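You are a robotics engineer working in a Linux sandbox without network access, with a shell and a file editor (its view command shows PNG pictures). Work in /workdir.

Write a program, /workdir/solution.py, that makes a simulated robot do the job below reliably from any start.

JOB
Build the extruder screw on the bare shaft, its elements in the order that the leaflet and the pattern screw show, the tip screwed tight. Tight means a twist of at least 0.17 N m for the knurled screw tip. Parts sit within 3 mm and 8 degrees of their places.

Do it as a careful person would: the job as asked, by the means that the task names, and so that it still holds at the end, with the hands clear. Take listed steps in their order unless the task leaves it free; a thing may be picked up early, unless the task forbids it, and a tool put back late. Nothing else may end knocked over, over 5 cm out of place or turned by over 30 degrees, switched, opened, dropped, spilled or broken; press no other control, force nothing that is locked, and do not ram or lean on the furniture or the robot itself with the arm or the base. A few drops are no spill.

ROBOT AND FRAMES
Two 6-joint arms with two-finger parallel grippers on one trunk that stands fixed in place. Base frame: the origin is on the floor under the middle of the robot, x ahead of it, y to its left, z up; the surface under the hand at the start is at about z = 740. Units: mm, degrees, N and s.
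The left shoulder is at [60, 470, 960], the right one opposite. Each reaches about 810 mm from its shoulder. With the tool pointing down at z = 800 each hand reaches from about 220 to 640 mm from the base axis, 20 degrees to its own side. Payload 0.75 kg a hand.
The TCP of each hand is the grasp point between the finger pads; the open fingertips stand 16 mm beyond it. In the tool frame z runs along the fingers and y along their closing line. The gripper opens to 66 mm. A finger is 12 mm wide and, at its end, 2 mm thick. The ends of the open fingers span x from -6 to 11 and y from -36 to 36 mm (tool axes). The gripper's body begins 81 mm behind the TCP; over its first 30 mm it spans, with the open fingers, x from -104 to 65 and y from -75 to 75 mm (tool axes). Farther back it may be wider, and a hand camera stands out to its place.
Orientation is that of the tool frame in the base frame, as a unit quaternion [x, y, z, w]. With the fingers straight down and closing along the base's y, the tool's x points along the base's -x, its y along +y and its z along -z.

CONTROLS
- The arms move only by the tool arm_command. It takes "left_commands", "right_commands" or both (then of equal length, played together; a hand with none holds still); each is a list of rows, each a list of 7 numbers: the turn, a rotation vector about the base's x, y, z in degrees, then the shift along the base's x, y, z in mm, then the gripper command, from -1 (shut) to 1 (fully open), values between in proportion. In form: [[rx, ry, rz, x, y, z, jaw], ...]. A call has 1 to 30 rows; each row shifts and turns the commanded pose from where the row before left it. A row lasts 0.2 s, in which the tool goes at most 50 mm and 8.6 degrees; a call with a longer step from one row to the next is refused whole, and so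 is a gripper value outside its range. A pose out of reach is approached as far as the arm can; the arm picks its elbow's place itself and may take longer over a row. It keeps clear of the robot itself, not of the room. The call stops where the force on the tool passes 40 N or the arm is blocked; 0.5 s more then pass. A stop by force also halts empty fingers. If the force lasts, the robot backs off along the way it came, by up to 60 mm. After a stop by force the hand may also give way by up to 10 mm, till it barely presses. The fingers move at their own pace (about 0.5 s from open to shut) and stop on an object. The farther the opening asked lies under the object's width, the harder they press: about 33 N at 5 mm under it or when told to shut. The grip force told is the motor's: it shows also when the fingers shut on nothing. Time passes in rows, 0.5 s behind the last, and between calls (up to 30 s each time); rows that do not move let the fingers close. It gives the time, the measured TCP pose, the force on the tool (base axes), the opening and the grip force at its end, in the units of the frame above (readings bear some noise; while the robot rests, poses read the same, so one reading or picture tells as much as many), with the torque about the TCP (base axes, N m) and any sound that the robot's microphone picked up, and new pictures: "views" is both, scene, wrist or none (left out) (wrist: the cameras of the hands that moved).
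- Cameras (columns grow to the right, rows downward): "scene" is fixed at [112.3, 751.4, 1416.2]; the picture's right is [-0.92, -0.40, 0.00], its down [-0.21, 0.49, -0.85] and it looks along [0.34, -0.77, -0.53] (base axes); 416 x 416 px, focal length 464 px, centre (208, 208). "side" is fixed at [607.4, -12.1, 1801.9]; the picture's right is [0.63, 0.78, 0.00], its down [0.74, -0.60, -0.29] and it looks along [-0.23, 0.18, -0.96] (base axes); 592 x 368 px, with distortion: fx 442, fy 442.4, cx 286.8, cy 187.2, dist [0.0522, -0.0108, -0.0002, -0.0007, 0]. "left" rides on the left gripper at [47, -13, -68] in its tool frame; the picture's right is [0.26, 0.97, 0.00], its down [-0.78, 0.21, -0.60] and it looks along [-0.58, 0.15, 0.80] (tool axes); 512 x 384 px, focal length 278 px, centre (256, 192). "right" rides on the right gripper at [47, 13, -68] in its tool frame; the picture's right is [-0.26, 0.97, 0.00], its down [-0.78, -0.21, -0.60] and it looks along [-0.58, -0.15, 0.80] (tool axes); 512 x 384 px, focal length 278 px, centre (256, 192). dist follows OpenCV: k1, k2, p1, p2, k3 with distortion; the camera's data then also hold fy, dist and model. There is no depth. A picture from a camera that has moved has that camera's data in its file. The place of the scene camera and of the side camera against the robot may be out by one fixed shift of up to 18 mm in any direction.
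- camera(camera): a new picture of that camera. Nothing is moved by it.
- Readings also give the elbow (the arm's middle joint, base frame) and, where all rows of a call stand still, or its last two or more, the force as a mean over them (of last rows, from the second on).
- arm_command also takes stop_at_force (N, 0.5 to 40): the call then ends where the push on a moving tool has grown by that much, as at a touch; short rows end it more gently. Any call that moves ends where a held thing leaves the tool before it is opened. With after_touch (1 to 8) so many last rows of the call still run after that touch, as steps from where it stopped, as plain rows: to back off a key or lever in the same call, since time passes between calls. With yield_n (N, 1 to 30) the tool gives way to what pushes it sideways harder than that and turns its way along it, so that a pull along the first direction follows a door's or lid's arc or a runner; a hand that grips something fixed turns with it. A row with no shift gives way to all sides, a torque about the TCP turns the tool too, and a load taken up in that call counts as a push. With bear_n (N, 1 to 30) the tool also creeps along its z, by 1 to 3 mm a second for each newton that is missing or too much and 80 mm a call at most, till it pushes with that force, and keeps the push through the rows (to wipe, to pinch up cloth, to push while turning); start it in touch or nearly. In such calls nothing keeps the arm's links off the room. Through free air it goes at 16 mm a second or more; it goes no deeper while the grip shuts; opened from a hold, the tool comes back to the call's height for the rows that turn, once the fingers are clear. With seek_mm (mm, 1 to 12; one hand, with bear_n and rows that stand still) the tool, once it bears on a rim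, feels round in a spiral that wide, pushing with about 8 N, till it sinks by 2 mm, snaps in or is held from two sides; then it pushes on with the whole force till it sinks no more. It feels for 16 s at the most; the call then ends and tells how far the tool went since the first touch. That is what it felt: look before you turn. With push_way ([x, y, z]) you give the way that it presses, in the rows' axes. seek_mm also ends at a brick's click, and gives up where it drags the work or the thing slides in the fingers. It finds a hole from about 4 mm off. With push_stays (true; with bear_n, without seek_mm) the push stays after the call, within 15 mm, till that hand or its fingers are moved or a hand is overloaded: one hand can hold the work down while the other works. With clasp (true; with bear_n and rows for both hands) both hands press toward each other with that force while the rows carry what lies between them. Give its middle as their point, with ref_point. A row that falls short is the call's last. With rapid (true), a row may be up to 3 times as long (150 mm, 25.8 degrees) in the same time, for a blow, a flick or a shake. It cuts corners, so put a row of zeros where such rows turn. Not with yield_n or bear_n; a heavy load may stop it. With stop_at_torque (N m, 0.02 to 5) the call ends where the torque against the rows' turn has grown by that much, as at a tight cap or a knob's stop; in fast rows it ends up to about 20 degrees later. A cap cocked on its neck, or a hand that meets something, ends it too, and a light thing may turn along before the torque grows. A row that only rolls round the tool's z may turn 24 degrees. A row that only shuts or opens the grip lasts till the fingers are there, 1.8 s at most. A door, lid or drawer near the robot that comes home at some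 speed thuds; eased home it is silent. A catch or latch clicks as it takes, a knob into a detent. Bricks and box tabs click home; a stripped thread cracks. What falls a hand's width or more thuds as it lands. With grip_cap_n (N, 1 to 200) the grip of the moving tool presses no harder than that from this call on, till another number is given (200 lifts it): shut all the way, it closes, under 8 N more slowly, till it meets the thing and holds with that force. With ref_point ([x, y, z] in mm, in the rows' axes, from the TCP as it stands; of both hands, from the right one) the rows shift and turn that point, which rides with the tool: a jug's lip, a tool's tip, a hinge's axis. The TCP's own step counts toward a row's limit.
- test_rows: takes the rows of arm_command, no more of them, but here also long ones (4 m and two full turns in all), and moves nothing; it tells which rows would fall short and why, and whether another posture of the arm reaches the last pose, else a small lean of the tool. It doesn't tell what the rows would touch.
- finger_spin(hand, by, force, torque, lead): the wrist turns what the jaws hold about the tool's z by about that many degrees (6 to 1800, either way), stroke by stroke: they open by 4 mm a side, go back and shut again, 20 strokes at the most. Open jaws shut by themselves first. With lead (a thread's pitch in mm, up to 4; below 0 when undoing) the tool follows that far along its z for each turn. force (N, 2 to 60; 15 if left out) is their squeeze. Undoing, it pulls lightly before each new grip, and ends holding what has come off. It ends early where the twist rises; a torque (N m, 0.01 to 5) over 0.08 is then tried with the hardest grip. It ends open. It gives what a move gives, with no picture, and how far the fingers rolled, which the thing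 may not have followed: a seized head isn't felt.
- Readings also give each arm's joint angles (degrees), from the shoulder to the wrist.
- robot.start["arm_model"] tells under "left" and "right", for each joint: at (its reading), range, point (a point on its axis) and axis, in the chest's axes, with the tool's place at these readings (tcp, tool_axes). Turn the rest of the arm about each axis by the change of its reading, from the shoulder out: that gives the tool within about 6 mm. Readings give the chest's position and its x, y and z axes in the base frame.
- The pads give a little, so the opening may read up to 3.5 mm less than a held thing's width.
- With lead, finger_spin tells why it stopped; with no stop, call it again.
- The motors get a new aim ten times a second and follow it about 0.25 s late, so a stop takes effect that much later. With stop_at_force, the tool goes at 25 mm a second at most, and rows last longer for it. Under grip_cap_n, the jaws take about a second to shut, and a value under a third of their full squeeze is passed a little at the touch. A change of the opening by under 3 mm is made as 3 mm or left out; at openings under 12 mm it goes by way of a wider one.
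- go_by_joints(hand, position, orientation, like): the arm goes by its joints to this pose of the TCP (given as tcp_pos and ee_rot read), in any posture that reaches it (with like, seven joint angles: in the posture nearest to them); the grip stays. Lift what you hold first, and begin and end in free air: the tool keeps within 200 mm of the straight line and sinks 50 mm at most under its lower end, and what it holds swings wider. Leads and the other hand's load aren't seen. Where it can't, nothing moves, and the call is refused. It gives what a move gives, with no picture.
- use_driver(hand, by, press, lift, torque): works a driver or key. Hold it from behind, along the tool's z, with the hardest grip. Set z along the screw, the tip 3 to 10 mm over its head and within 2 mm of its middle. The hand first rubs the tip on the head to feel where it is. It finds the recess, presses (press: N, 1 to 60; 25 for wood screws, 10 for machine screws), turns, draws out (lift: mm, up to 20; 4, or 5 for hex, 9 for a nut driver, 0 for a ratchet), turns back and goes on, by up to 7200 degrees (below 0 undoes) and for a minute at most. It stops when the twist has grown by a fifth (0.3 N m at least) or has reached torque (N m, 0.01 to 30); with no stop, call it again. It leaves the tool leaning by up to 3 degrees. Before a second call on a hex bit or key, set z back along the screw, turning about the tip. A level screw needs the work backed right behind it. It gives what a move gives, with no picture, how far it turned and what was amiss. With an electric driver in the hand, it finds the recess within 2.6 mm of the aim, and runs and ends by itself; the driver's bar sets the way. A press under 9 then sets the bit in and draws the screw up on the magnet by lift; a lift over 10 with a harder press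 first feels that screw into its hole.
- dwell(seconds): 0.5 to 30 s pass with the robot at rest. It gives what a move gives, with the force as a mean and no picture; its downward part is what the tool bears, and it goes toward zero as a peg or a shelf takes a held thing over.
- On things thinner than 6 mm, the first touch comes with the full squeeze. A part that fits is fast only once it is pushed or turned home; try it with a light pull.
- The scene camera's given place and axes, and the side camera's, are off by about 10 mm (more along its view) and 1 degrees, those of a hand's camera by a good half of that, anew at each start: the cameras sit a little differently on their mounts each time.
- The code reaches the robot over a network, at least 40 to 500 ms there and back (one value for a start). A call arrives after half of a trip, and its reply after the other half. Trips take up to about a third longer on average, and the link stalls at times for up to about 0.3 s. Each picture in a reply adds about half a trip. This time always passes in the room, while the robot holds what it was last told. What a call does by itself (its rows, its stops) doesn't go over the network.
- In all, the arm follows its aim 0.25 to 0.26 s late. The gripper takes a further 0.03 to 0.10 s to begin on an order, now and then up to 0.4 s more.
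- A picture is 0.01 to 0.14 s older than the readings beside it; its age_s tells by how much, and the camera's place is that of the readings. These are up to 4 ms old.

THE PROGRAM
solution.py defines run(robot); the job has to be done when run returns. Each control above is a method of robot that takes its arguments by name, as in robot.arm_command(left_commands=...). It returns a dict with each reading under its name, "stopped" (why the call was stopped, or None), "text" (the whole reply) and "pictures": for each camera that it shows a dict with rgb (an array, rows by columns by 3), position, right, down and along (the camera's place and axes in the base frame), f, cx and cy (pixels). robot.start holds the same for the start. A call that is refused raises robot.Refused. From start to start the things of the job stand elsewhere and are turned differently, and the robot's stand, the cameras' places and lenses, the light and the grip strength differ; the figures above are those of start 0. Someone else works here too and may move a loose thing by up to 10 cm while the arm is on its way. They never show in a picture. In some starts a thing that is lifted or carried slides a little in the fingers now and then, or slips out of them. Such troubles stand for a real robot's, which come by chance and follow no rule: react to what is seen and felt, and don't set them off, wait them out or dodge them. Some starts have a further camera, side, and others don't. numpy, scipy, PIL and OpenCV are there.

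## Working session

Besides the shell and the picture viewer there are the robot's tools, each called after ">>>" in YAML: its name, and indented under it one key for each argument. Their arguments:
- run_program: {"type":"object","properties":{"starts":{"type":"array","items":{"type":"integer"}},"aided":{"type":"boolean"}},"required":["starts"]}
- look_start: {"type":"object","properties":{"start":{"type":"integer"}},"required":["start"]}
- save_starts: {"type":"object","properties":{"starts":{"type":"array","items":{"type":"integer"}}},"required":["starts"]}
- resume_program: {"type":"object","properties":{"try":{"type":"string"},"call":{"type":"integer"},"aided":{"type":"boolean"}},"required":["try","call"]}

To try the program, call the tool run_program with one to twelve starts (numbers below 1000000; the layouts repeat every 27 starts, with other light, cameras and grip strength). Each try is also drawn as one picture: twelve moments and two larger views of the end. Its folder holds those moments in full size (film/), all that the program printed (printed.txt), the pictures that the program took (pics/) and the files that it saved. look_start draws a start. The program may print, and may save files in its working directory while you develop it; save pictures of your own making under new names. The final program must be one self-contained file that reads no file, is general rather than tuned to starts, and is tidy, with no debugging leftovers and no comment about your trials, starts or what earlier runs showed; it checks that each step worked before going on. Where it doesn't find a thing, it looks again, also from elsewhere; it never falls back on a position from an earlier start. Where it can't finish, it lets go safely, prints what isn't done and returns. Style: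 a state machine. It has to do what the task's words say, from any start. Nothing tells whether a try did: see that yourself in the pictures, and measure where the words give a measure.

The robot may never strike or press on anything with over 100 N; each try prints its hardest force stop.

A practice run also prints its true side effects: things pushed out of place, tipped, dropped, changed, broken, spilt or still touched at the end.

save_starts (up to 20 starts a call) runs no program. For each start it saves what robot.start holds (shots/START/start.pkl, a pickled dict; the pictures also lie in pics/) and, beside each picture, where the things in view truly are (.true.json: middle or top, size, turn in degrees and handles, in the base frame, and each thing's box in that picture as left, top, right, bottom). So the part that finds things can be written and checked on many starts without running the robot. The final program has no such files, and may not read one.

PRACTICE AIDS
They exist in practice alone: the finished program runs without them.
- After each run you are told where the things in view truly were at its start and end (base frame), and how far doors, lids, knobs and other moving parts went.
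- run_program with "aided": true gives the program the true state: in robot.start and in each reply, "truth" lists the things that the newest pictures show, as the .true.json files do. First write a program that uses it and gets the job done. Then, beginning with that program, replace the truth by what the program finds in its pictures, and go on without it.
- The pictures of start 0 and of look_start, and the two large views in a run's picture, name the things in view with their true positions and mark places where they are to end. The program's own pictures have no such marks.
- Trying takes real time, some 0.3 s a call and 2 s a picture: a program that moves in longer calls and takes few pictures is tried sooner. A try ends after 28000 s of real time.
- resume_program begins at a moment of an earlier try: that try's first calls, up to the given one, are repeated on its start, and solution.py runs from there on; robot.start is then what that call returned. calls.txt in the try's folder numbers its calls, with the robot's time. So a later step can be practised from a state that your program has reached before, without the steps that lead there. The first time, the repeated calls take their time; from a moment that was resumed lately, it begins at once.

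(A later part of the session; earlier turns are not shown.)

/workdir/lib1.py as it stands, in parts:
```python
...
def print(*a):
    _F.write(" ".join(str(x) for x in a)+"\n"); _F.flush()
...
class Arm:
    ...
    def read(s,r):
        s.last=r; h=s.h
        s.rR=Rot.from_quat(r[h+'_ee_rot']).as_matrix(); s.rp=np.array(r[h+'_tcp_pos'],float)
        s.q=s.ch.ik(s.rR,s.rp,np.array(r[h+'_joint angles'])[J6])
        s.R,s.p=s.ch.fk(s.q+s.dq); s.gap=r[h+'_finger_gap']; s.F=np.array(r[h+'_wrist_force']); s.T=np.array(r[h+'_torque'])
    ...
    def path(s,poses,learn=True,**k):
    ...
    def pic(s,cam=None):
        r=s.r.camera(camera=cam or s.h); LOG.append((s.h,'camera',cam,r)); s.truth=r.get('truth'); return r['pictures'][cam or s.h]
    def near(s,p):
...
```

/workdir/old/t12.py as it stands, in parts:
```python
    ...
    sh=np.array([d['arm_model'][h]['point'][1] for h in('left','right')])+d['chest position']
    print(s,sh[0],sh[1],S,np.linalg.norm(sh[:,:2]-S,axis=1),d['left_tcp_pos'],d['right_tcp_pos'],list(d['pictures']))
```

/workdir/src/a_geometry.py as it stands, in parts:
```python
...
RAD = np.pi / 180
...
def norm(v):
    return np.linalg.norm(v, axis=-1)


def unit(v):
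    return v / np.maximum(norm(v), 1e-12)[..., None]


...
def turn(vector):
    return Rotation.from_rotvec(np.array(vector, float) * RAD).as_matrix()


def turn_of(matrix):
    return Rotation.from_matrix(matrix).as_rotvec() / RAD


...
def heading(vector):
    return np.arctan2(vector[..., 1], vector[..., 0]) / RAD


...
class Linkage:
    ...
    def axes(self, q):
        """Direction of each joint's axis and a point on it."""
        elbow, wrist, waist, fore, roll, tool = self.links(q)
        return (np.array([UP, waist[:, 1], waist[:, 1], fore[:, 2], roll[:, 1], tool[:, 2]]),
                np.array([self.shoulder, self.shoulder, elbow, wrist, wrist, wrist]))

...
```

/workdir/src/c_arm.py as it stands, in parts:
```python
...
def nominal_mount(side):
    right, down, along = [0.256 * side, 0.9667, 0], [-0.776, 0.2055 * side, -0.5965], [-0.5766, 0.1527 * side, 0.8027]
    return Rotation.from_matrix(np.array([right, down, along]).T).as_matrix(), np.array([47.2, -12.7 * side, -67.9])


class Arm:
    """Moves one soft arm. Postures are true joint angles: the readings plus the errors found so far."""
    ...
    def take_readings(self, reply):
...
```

View /workdir/tmp/m.png

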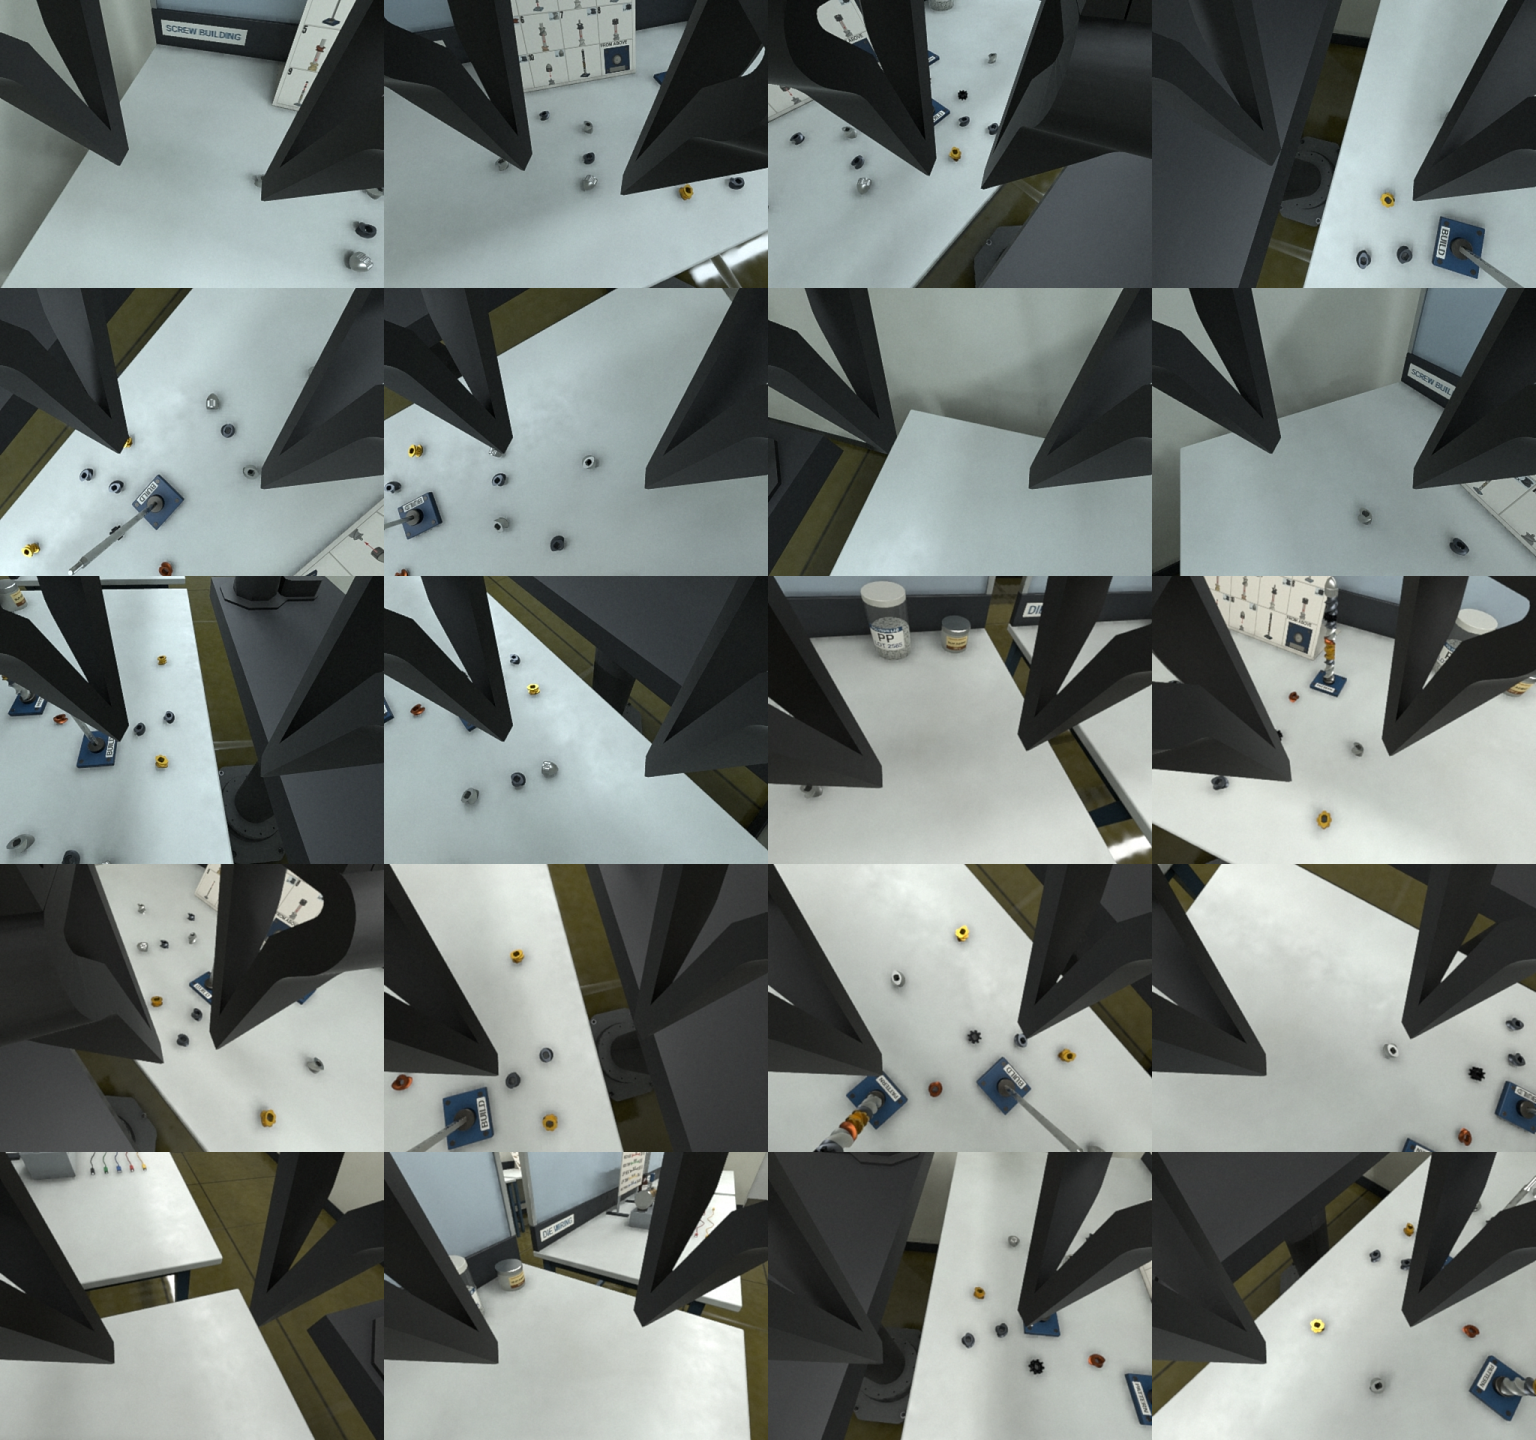

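```bash
cd /workdir && cat > src/d_view.py <<'E'


# ---------------------------------------------------------------- pictures

class View:
    """One picture with its edge maps and the camera pose that is believed for it."""

    WAYS = 12

    def __init__(self, picture):
        self.rgb = picture["rgb"]
        self.height, self.width = self.rgb.shape[:2]
        self.focal = picture["f"]
        self.centre = np.array([picture["cx"], picture["cy"]]) - 0.5
        self.axes, self.eye = np.eye(3), np.zeros(3)
        self.shade = cv2.GaussianBlur(np.log(self.rgb.astype(np.float32) + 18), (0, 0), 0.7)
        self.slope_x = cv2.Scharr(self.shade, -1, 1, 0) / 32
        self.slope_y = cv2.Scharr(self.shade, -1, 0, 1) / 32
        self.open = np.zeros((self.height, self.width), np.float32)
        self.open[2:-2, 2:-2] = 1
        self.maps = None

    def project(self, points):
        local = (points - self.eye) @ self.axes
        return local[..., :2] / np.maximum(local[..., 2:], 1.0) * self.focal + self.centre

    def ray(self, pixels):
        flat = (np.asarray(pixels, float) - self.centre) / self.focal
        return np.concatenate([flat, np.ones_like(flat[..., :1])], -1) @ self.axes.T

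    def on_level(self, pixels, z):
        ray = self.ray(pixels)
        return self.eye + ray * (z - self.eye[2]) / np.minimum(ray[..., 2:], -1e-3)

    def scale(self, point):
        """Pixels per millimetre at a point."""
        return self.focal / np.maximum((point - self.eye) @ self.axes[:, 2], 1.0)

    @staticmethod
    def sample(image, pixels):
        grid = np.clip(pixels, -9, 9999).astype(np.float32).reshape(-1, 1, 2)
        parts = [cv2.remap(image, grid[i:i + 30000], None, cv2.INTER_LINEAR) for i in range(0, len(grid), 30000)]
        return np.concatenate(parts).reshape(pixels.shape[:-1] + image.shape[2:])

    def shows(self, points):
        return self.sample(self.open, self.project(points)) > 0.99

    def edge_maps(self):
        """For each direction, how much more of an edge each pixel is than its surroundings."""
        if self.maps is None:
            total = (self.slope_x ** 2 + self.slope_y ** 2).mean(-1) + 1e-9
            self.maps = []
            for angle in np.arange(self.WAYS, dtype=np.float32) * np.float32(np.pi / self.WAYS):
                power = ((self.slope_x * np.cos(angle) + self.slope_y * np.sin(angle)) ** 2).mean(-1)
                edge = np.sqrt(power) / (np.sqrt(power) + 0.025) * (power / total) ** 2
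                self.maps.append((edge - cv2.blur(edge, (9, 9))) * self.open)
        return self.maps

    def search(self, pixels, normals, reach):
        """The best shift of an outline within a reach in pixels, and its score."""
        maps = self.edge_maps()
        ways = np.rint(heading(normals) / 180 * self.WAYS).astype(int) % self.WAYS
        score = np.zeros((2 * reach + 1, 2 * reach + 1), np.float32)
        for (u, v), way in zip((np.rint(pixels).astype(int) - reach).tolist(), ways.tolist()):
            u0, v0 = max(u, 0), max(v, 0)
            u1, v1 = min(u + 2 * reach + 1, self.width), min(v + 2 * reach + 1, self.height)
            if u1 > u0 and v1 > v0:
                score[v0 - v:v1 - v, u0 - u:u1 - u] += maps[way][v0:v1, u0:u1]
        v, u = np.unravel_index(score.argmax(), score.shape)
        return np.array([u, v], float) - reach, score[v, u] / max(len(pixels), 1)

    def match(self, pixels, normals, reach):
        """For each outline point: the offset to the best edge along its normal, and that edge's weight."""
        steps = np.arange(-reach - 0.5, reach + 0.51, 0.5)
        grid = pixels[:, None] + normals[:, None] * steps[:, None]
        slope_x, slope_y = self.sample(self.slope_x, grid), self.sample(self.slope_y, grid)
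        nx, ny = normals[:, None, :1], normals[:, None, 1:]
        across = np.sqrt(((slope_x * nx + slope_y * ny) ** 2).mean(-1))
        along = ((slope_x * ny - slope_y * nx) ** 2).mean(-1)[:, 1:-1]
        mid = across[:, 1:-1]
        peak = (mid >= across[:, :-2]) & (mid > across[:, 2:]) & (self.sample(self.open, grid)[:, 1:-1] > 0.99)
        weight = mid / (mid + 0.025) * (mid ** 2 / (mid ** 2 + along + 1e-9)) ** 3 * peak
        best = (weight * np.exp(-(steps[1:-1] / reach) ** 2)).argmax(1)
        row = np.arange(len(best))
        low, top, high = across[row, best], across[row, best + 1], across[row, best + 2]
        offset = steps[best + 1] + 0.25 * np.clip((low - high) / np.minimum(low - 2 * top + high, -1e-9), -2, 2)
        return offset, weight[row, best]

    def motion(self, points, normals, pivot):
        """Pixels that outline points move along their normals per degree about a pivot and per millimetre."""
        local = (points - self.eye) @ self.axes
        depth = np.maximum(local[:, 2:], 1.0)
        shift = np.c_[normals, -(normals * local[:, :2]).sum(1, keepdims=True) / depth] * self.focal / depth @ self.axes.T
        return np.c_[np.cross(points - pivot, shift) * RAD, shift]

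    def line_outline(self, starts, ends, spacing):
        """Points along straight edges, and their normals in the picture."""
        points, normals = [], []
        for start, end in zip(starts, ends):
            count = int(norm(end - start) / spacing) + 2
            points.append(start + (end - start) * np.linspace(0.1, 0.9, count)[:, None])
            normals.append(np.tile(unit((np.cross(end - start, start - self.eye) @ self.axes)[:2]), (count, 1)))
        return np.vstack(points), np.vstack(normals)
E
cat > dev.py <<'E'
import pickle,glob,json,time,sys
def load(*names):
    g={}
    exec(compile(''.join(open(f).read() for f in sorted(glob.glob('/workdir/src/[a-y]_*.py'))),'all','exec'),g)
    return g
open('/workdir/tmp/all.py','w').write(''.join(open(f).read() for f in sorted(glob.glob('/workdir/src/[a-y]_*.py'))))
sys.path.insert(0,'/workdir/tmp')
from all import *
np.set_printoptions(precision=2,suppress=True,linewidth=200)
LAY=pickle.load(open('/workdir/layouts.pkl','rb'))
def draw(view,items,scale=2,box=None,norm_=True,gamma=1):
    im=view.rgb[...,::-1].astype(np.float32)
    x0,y0,x1,y1=box if box is not None else (0,0,view.width,view.height)
    M=np.array([[scale,0,(0.5-x0)*scale-.5],[0,scale,(0.5-y0)*scale-.5]],np.float32)
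    im=cv2.warpAffine(im,M,(int(round((x1-x0)*scale)),int(round((y1-y0)*scale))),flags=cv2.INTER_CUBIC)
    if norm_:
        lo,hi=np.percentile(im,0.5),np.percentile(im,99.5); im=np.clip((im-lo)/(hi-lo+1e-6),0,1)**gamma*255
    im=np.clip(im,0,255).astype(np.uint8)
    cols=[(0,0,255),(0,255,0),(255,0,255),(255,255,0),(0,255,255),(255,128,0),(255,255,255)]
    for uv,T in items:
        for q,t in zip(np.reshape(uv,(-1,2)),T if np.ndim(T) else [T]*10**5):
            if abs(q).max()<5000: cv2.circle(im,(int(((q[0]-x0+.5)*scale-.5)*8),int(((q[1]-y0+.5)*scale-.5)*8)),8,cols[int(t)%7],-1,cv2.LINE_AA,3)
    return np.ascontiguousarray(im[::-1,::-1])
def label(im,t,y=12):
    cv2.putText(im,str(t),(2,y),0,0.42,(0,0,0),3,cv2.LINE_AA); cv2.putText(im,str(t),(2,y),0,0.42,(255,255,255),1,cv2.LINE_AA); return im
def sheet(ims,cols,out='/workdir/tmp/m.png'):
    h=max(i.shape[0] for i in ims); w=max(i.shape[1] for i in ims); rows=-(-len(ims)//cols)
    S=np.zeros((rows*h,cols*w,3),np.uint8)
    for k,i in enumerate(ims): S[k//cols*h:k//cols*h+i.shape[0],k%cols*w:k%cols*w+i.shape[1]]=i
    cv2.imwrite(out,S)
class Fake:
    def __init__(s,start): s.start=start
def shots(run):
    """(arm, picture, truth) for each wrist picture of a logged run, with the arm's readings as they were"""
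    st,log=pickle.load(open(f'/workdir/runs/{run}/log.pkl','rb')); arms={h:Arm(Fake(st),h) for h in ('left','right')}
    for n,k,r in log:
        if 'left_tcp_pos' in r:
            for a in arms.values(): a.take_readings(r)
        if n=='camera' and k['camera'] in arms: yield arms[k['camera']],r['pictures'][k['camera']],r.get('truth')
E
cat > tmp/k.py <<'E'
from dev import *
E_=np.array([[(9.02,2.14,13.61),(14.1,12.94,-11.29)],[(7.02,0,14.07),(0.62,0,13.86)],[(-1.18,0.06,12.44),(-16.84,4.43,-30.34)]])
ims=[]
for h in ('left',):
  S=[(a.gap,p) for a,p,t in shots('021_start7') if a.name==h]
  comp=dict(S[0][1]); comp['rgb']=np.percentile([p['rgb'] for g,p in S if g>60],85,axis=0).astype(np.uint8)
  for g,p in [(66,comp),S[1],S[2]]:
    v=View(p); v.axes,v.eye=nominal_mount(1 if h=='left' else -1)
    L=np.concatenate([(E_+[0,g/2,0])*[1,s,1] for s in (1,-1)])
    P,N=v.line_outline(L[:,0],L[:,1],1.5); ims.append(draw(v,[(v.project(P),0)],1.5,gamma=.5))
sheet(ims,2)
E
PYTHONPATH=. python tmp/k.py
```

```text
Traceback (most recent call last):
  File "/workdir/tmp/k.py", line 1, in <module>
    from dev import *
  File "/workdir/dev.py", line 8, in <module>
    from all import *
  File "/workdir/tmp/all.py", line 9, in <module>
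    import cv2
ModuleNotFoundError: No module named 'cv2'
```

View /workdir/tmp/m.png

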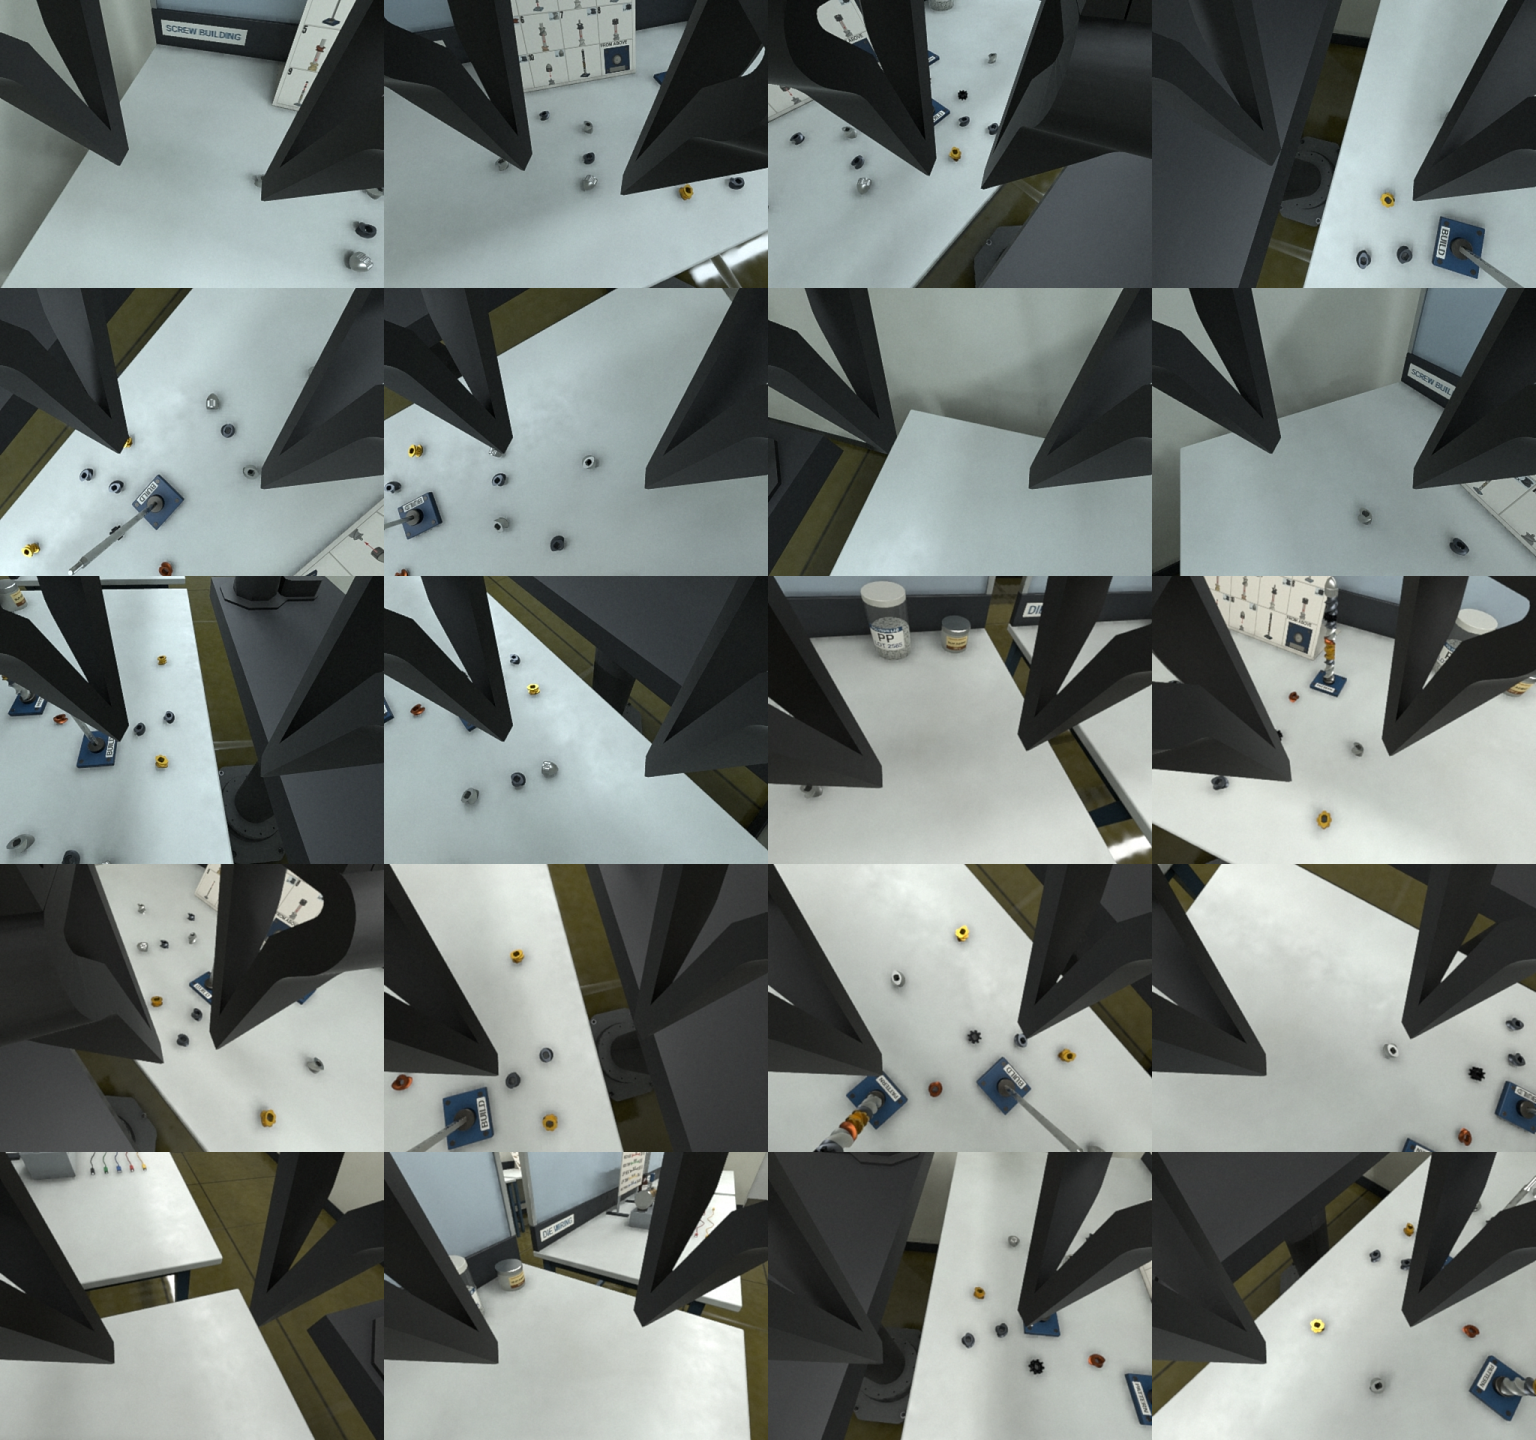

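```bash
cd /workdir && cat > py <<'E'
#!/bin/bash
cd /workdir; rm -f tmp/m.png; OMP_NUM_THREADS=1 OPENBLAS_NUM_THREADS=1 PYTHONPATH=/workdir:$PYTHONPATH python "$@"
E
chmod +x py; ./py tmp/k.py
```

```text
(no output)
```

View /workdir/tmp/m.png

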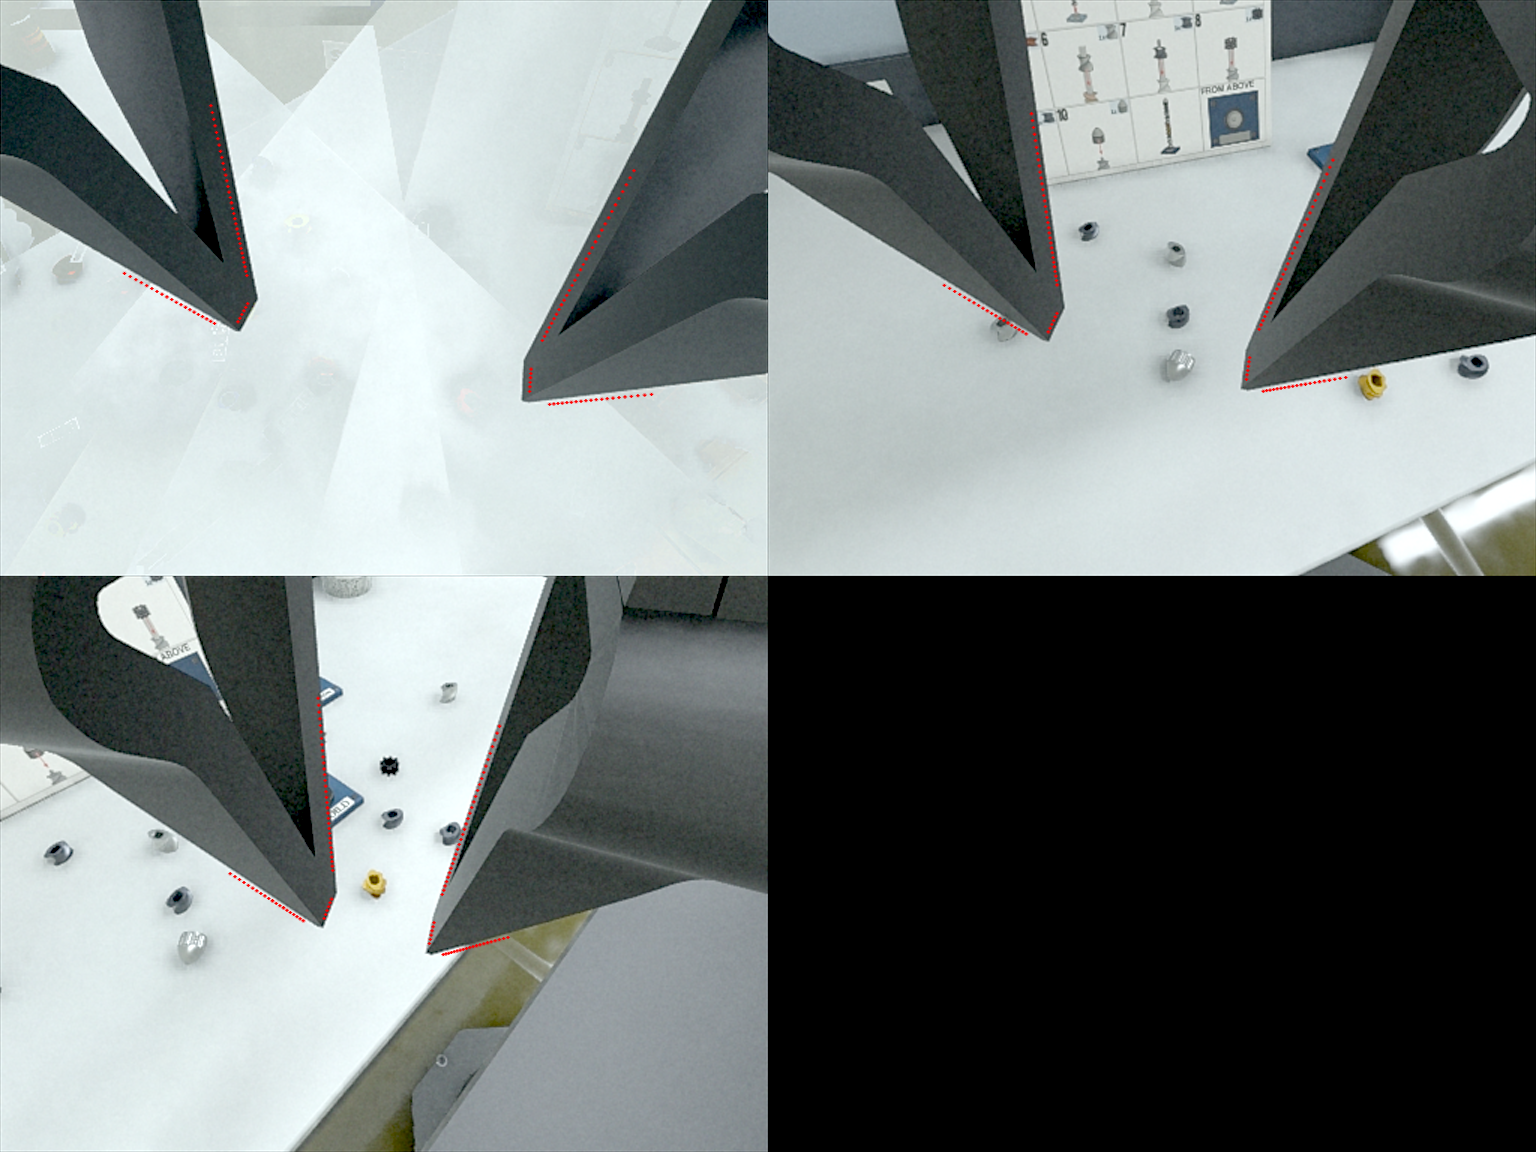

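```bash
cd /workdir && cat > src/e_fingers.py <<'E'


# ---------------------------------------------------------------- the fingers in the picture

# Corners of a finger's outline as the hand camera sees it: tool frame, with y counted from the pad.
FINGER_EDGES = np.array([[(9.02, 2.14, 13.61), (17.0, 19.1, -25.5)],
                         [(7.02, 0, 14.07), (0.62, 0, 13.86)],
                         [(-1.18, 0.06, 12.44), (-16.84, 4.43, -30.34)]])


def finger_edges(gap):
    return np.concatenate([(FINGER_EDGES + [0, gap / 2, 0]) * [1, side, 1] for side in (1, -1)])


def find_mount(pictures, gap, side):
    """Where the camera sits in the tool frame, from the fingers' outline against changing backgrounds."""
    view = View(dict(pictures[0], rgb=np.percentile([p["rgb"] for p in pictures], 85, axis=0).astype(np.uint8)))
    grey = cv2.GaussianBlur(view.rgb.mean(2).astype(np.float32), (0, 0), 0.6)
    limit = (np.percentile(grey, 15) + np.percentile(grey, 70)) / 2
    _, regions = cv2.connectedComponents((grey > limit).astype(np.uint8))
    outside = (regions == np.bincount(regions[regions > 0]).argmax()).astype(np.uint8)
    distance = cv2.distanceTransform(outside, cv2.DIST_L2, 5) - cv2.distanceTransform(1 - outside, cv2.DIST_L2, 5)
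    distance = cv2.GaussianBlur(distance, (0, 0), 1.0)
    view.slope_x, view.slope_y = (cv2.Scharr(grey, -1, *way)[..., None] / 32 / limit for way in ((1, 0), (0, 1)))
    edges = finger_edges(gap)
    axes, eye = nominal_mount(side)
    change, spread = np.zeros(6), np.array([0.6] * 3 + [6.0] * 3)
    for step in range(16):
        view.axes, view.eye = turn(change[:3]) @ axes, eye + change[3:]
        points, normals = view.line_outline(edges[:, 0], edges[:, 1], 0.8)
        pixels = view.project(points)
        if step < 10:
            ahead, behind = view.sample(distance, pixels + normals), view.sample(distance, pixels - normals)
            offset, weight = -(ahead + behind) / 2 * np.sign(ahead - behind), view.sample(view.open, pixels)
            weight = weight / (1 + (offset * step / 30) ** 2)
        else:
            offset, weight = view.match(pixels, normals, 2)
            weight = weight / (1 + (offset / 0.6) ** 2)
        motion = -view.motion(points, normals, view.eye)
        change += np.linalg.solve(motion.T * weight @ motion + np.diag(spread ** -2.0),
                                  motion.T @ (weight * offset) - change / spread ** 2)
    return (view.axes, view.eye), (weight > 0.4).mean()
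E
cat > tmp/k.py <<'E'
from dev import *
import all as A
from scipy.optimize import least_squares
D=[]
for run in sorted(glob.glob('runs/021_*')):
    S=[(a.name,a.gap,p) for a,p,t in shots(run[5:])]
    for h,sd in (('left',1),('right',-1)):
        P=[(g,p) for n,g,p in S if n==h]; op=[p for g,p in P if g>60]; g=np.mean([g for g,p in P if g>60])
        m,q=find_mount(op,g,sd); n=nominal_mount(sd)
        print(run[9:],h,round(g,2),turn_of(m[0]@n[0].T),m[1]-n[1],round(q,2))
        comp=dict(op[0],rgb=np.percentile([p['rgb'] for p in op],85,axis=0).astype(np.uint8))
        D.append((sd,m,[(g,comp),P[1],P[2]]))
M=[]
for s in range(40):
    st=pickle.load(open(f'shots/{s}/start.pkl','rb'))
    for h,sd in (('left',1),('right',-1)):
        m,q=find_mount([st['pictures'][h]],st[h+'_finger_gap'],sd); n=nominal_mount(sd)
        if q>0.6: M.append(np.r_[turn_of(m[0]@n[0].T)*[sd,1,sd],(m[1]-n[1])*[1,sd,1]])
print(len(M),np.mean(M,0),np.std(M,0))
pickle.dump(D,open('tmp/D.pkl','wb'))
E
./py tmp/k.py
```

```text
start10 left 65.74 [ 0.08 -0.27  0.4 ] [-6.86  0.02  4.95] 0.95
start10 right 66.0 [ 0.09 -0.19  0.22] [ 2.84 -1.22 -1.18] 1.0
start11 left 66.0 [-0.49  0.1   0.43] [-2.1  -0.04  5.19] 0.98
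start11 right 66.0 [0.27 0.05 0.23] [ 0.18 -1.13 -1.33] 1.0
start2 left 65.9 [-0.1   0.17  0.18] [ 2.36  0.76 -3.61] 1.0
start2 right 65.55 [-0.1  -0.34  0.61] [-3.04 -2.27  1.43] 0.98
start21 left 66.0 [ 0.31  0.73 -0.11] [ 4.65  0.38 -2.82] 1.0
start21 right 66.0 [-0.22  0.41  0.69] [ 5.57  4.05 -6.83] 1.0
start24 left 66.1 [-0.38  0.31 -0.05] [ 3.45  1.42 -9.22] 1.0
start24 right 66.1 [-0.31  0.11 -0.23] [-0.34  7.08  2.76] 0.98
start7 left 65.72 [-0.1  -0.36 -0.16] [ 2.68 -0.84 -3.75] 1.0
start7 right 65.9 [ 0.4  -0.13  0.32] [-0.93 -2.66 -5.24] 1.0
60 [-0.09  0.06 -0.43  1.37 -0.7  -3.9 ] [0.34 0.36 0.86 3.46 3.18 5.47]
```

```bash
cd /workdir && cat > tmp/k.py <<'E'
from dev import *
from scipy.optimize import least_squares
D=pickle.load(open('tmp/D.pkl','rb'))
E0=FINGER_EDGES.copy(); sh=np.array([-1,0,2.])
def pack(x): return E0+sh+x[:18].reshape(3,2,3), x[18:].reshape(-1,6)
x=np.r_[np.zeros(18),np.concatenate([np.r_[turn_of(m[0]@nominal_mount(sd)[0].T),m[1]-nominal_mount(sd)[1]+sh] for sd,m,_ in D])]
V=[]
for i,(sd,m,ps) in enumerate(D):
    for g,p in ps:
        v=View(p); grey=cv2.GaussianBlur(v.rgb.mean(2).astype(np.float32),(0,0),0.6); v.grey=grey
        v.slope_x,v.slope_y=(cv2.Scharr(grey,-1,*w)[...,None]/32/110 for w in ((1,0),(0,1))); V.append((i,sd,g,v))
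def setcam(v,sd,c): n=nominal_mount(sd); v.axes,v.eye=turn(c[:3])@n[0],n[1]+c[3:]
def lines(E,g): return np.concatenate([(E+[0,g/2,0])*[1,s,1] for s in (1,-1)])
for it in range(3):
    E,C=pack(x); obs=[]
    for i,sd,g,v in V:
        setcam(v,sd,C[i]); L=lines(E,g); o=[]
        for k in range(6):
            P,N=v.line_outline(L[k:k+1,0],L[k:k+1,1],1.5); uv=v.project(P); off,w=v.match(uv,N,3)
            a,b=v.sample(v.grey,uv+4*N),v.sample(v.grey,uv-4*N); ok=(w>0.7)&(np.maximum(a,b)>130)
            o.append(v.ray(uv+off[:,None]*N)[ok]@v.axes)
        obs.append(o)
    def res(x):
        E,C=pack(x); r=[x[:18]/8*3,(C/[.4,.4,.4,4,4,4]).ravel()*0.3,x[:18].reshape(6,3)[2:4].mean(0)*30]
        for (i,sd,g,v),o in zip(V,obs):
            setcam(v,sd,C[i]); L=(lines(E,g)-v.eye)@v.axes; n=np.cross(L[:,0],L[:,1]); n/=norm(n[:,:2])[:,None]
            r+=[o[k]@n[k]*v.focal for k in range(6)]
        return np.concatenate(r)
    s=least_squares(res,x,loss='soft_l1',f_scale=0.5,max_nfev=8); x=s.x; print(np.median(np.abs(s.fun[93:])),np.std(s.fun[93:]))
E,C=pack(x); print(E.round(2).tolist()); print(C)
ims=[]
for i,sd,g,v in V[2:3]+V[5:6]:
    setcam(v,sd,C[i]); K=np.array([E[0,0]+(E[0,1]-E[0,0])*t for t in (1,1.1,1.2,1.3,1.4,1.5)]); K=np.concatenate([(K+[0,g/2,0])*[1,s,1] for s in (1,-1)]); L=lines(E,g)
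    ims.append(draw(v,[(v.project(K),1),(v.project(v.line_outline(L[:,0],L[:,1],1.5)[0]),0)],1.2,gamma=.5))
sheet(ims,2)
E
./py tmp/k.py
```

```text
0.11491115813696126 0.20145923156667717
0.10757207400828646 0.201060383684878
0.10684234359095553 0.2033748606300337
[[[8.22, 2.03, 15.6], [16.2, 19.03, -23.49]], [[6.02, 0.06, 16.08], [-0.38, -0.04, 15.85]], [[-2.09, 0.1, 14.41], [-17.52, 4.4, -28.46]]]
[[ 0.18 -0.34  0.44 -7.57  0.2   6.97]
 [-0.05 -0.21  0.15  2.11 -1.5   0.72]
 [-0.4   0.06  0.47 -2.85  0.12  7.17]
 [ 0.18  0.01  0.19 -0.56 -1.29  0.62]
 [-0.01  0.17  0.2   1.61  0.91 -1.74]
 [-0.14 -0.4   0.62 -3.74 -2.3   3.34]
 [ 0.44  0.72 -0.04  3.92  0.64 -0.94]
 [-0.39  0.39  0.59  4.87  3.71 -5.  ]
 [-0.26  0.33  0.01  2.6   1.68 -7.22]
 [-0.49  0.11 -0.34 -1.15  6.7   4.73]
 [ 0.01 -0.37 -0.09  1.9  -0.6  -1.75]
 [ 0.33 -0.16  0.29 -1.69 -2.81 -3.24]]
```

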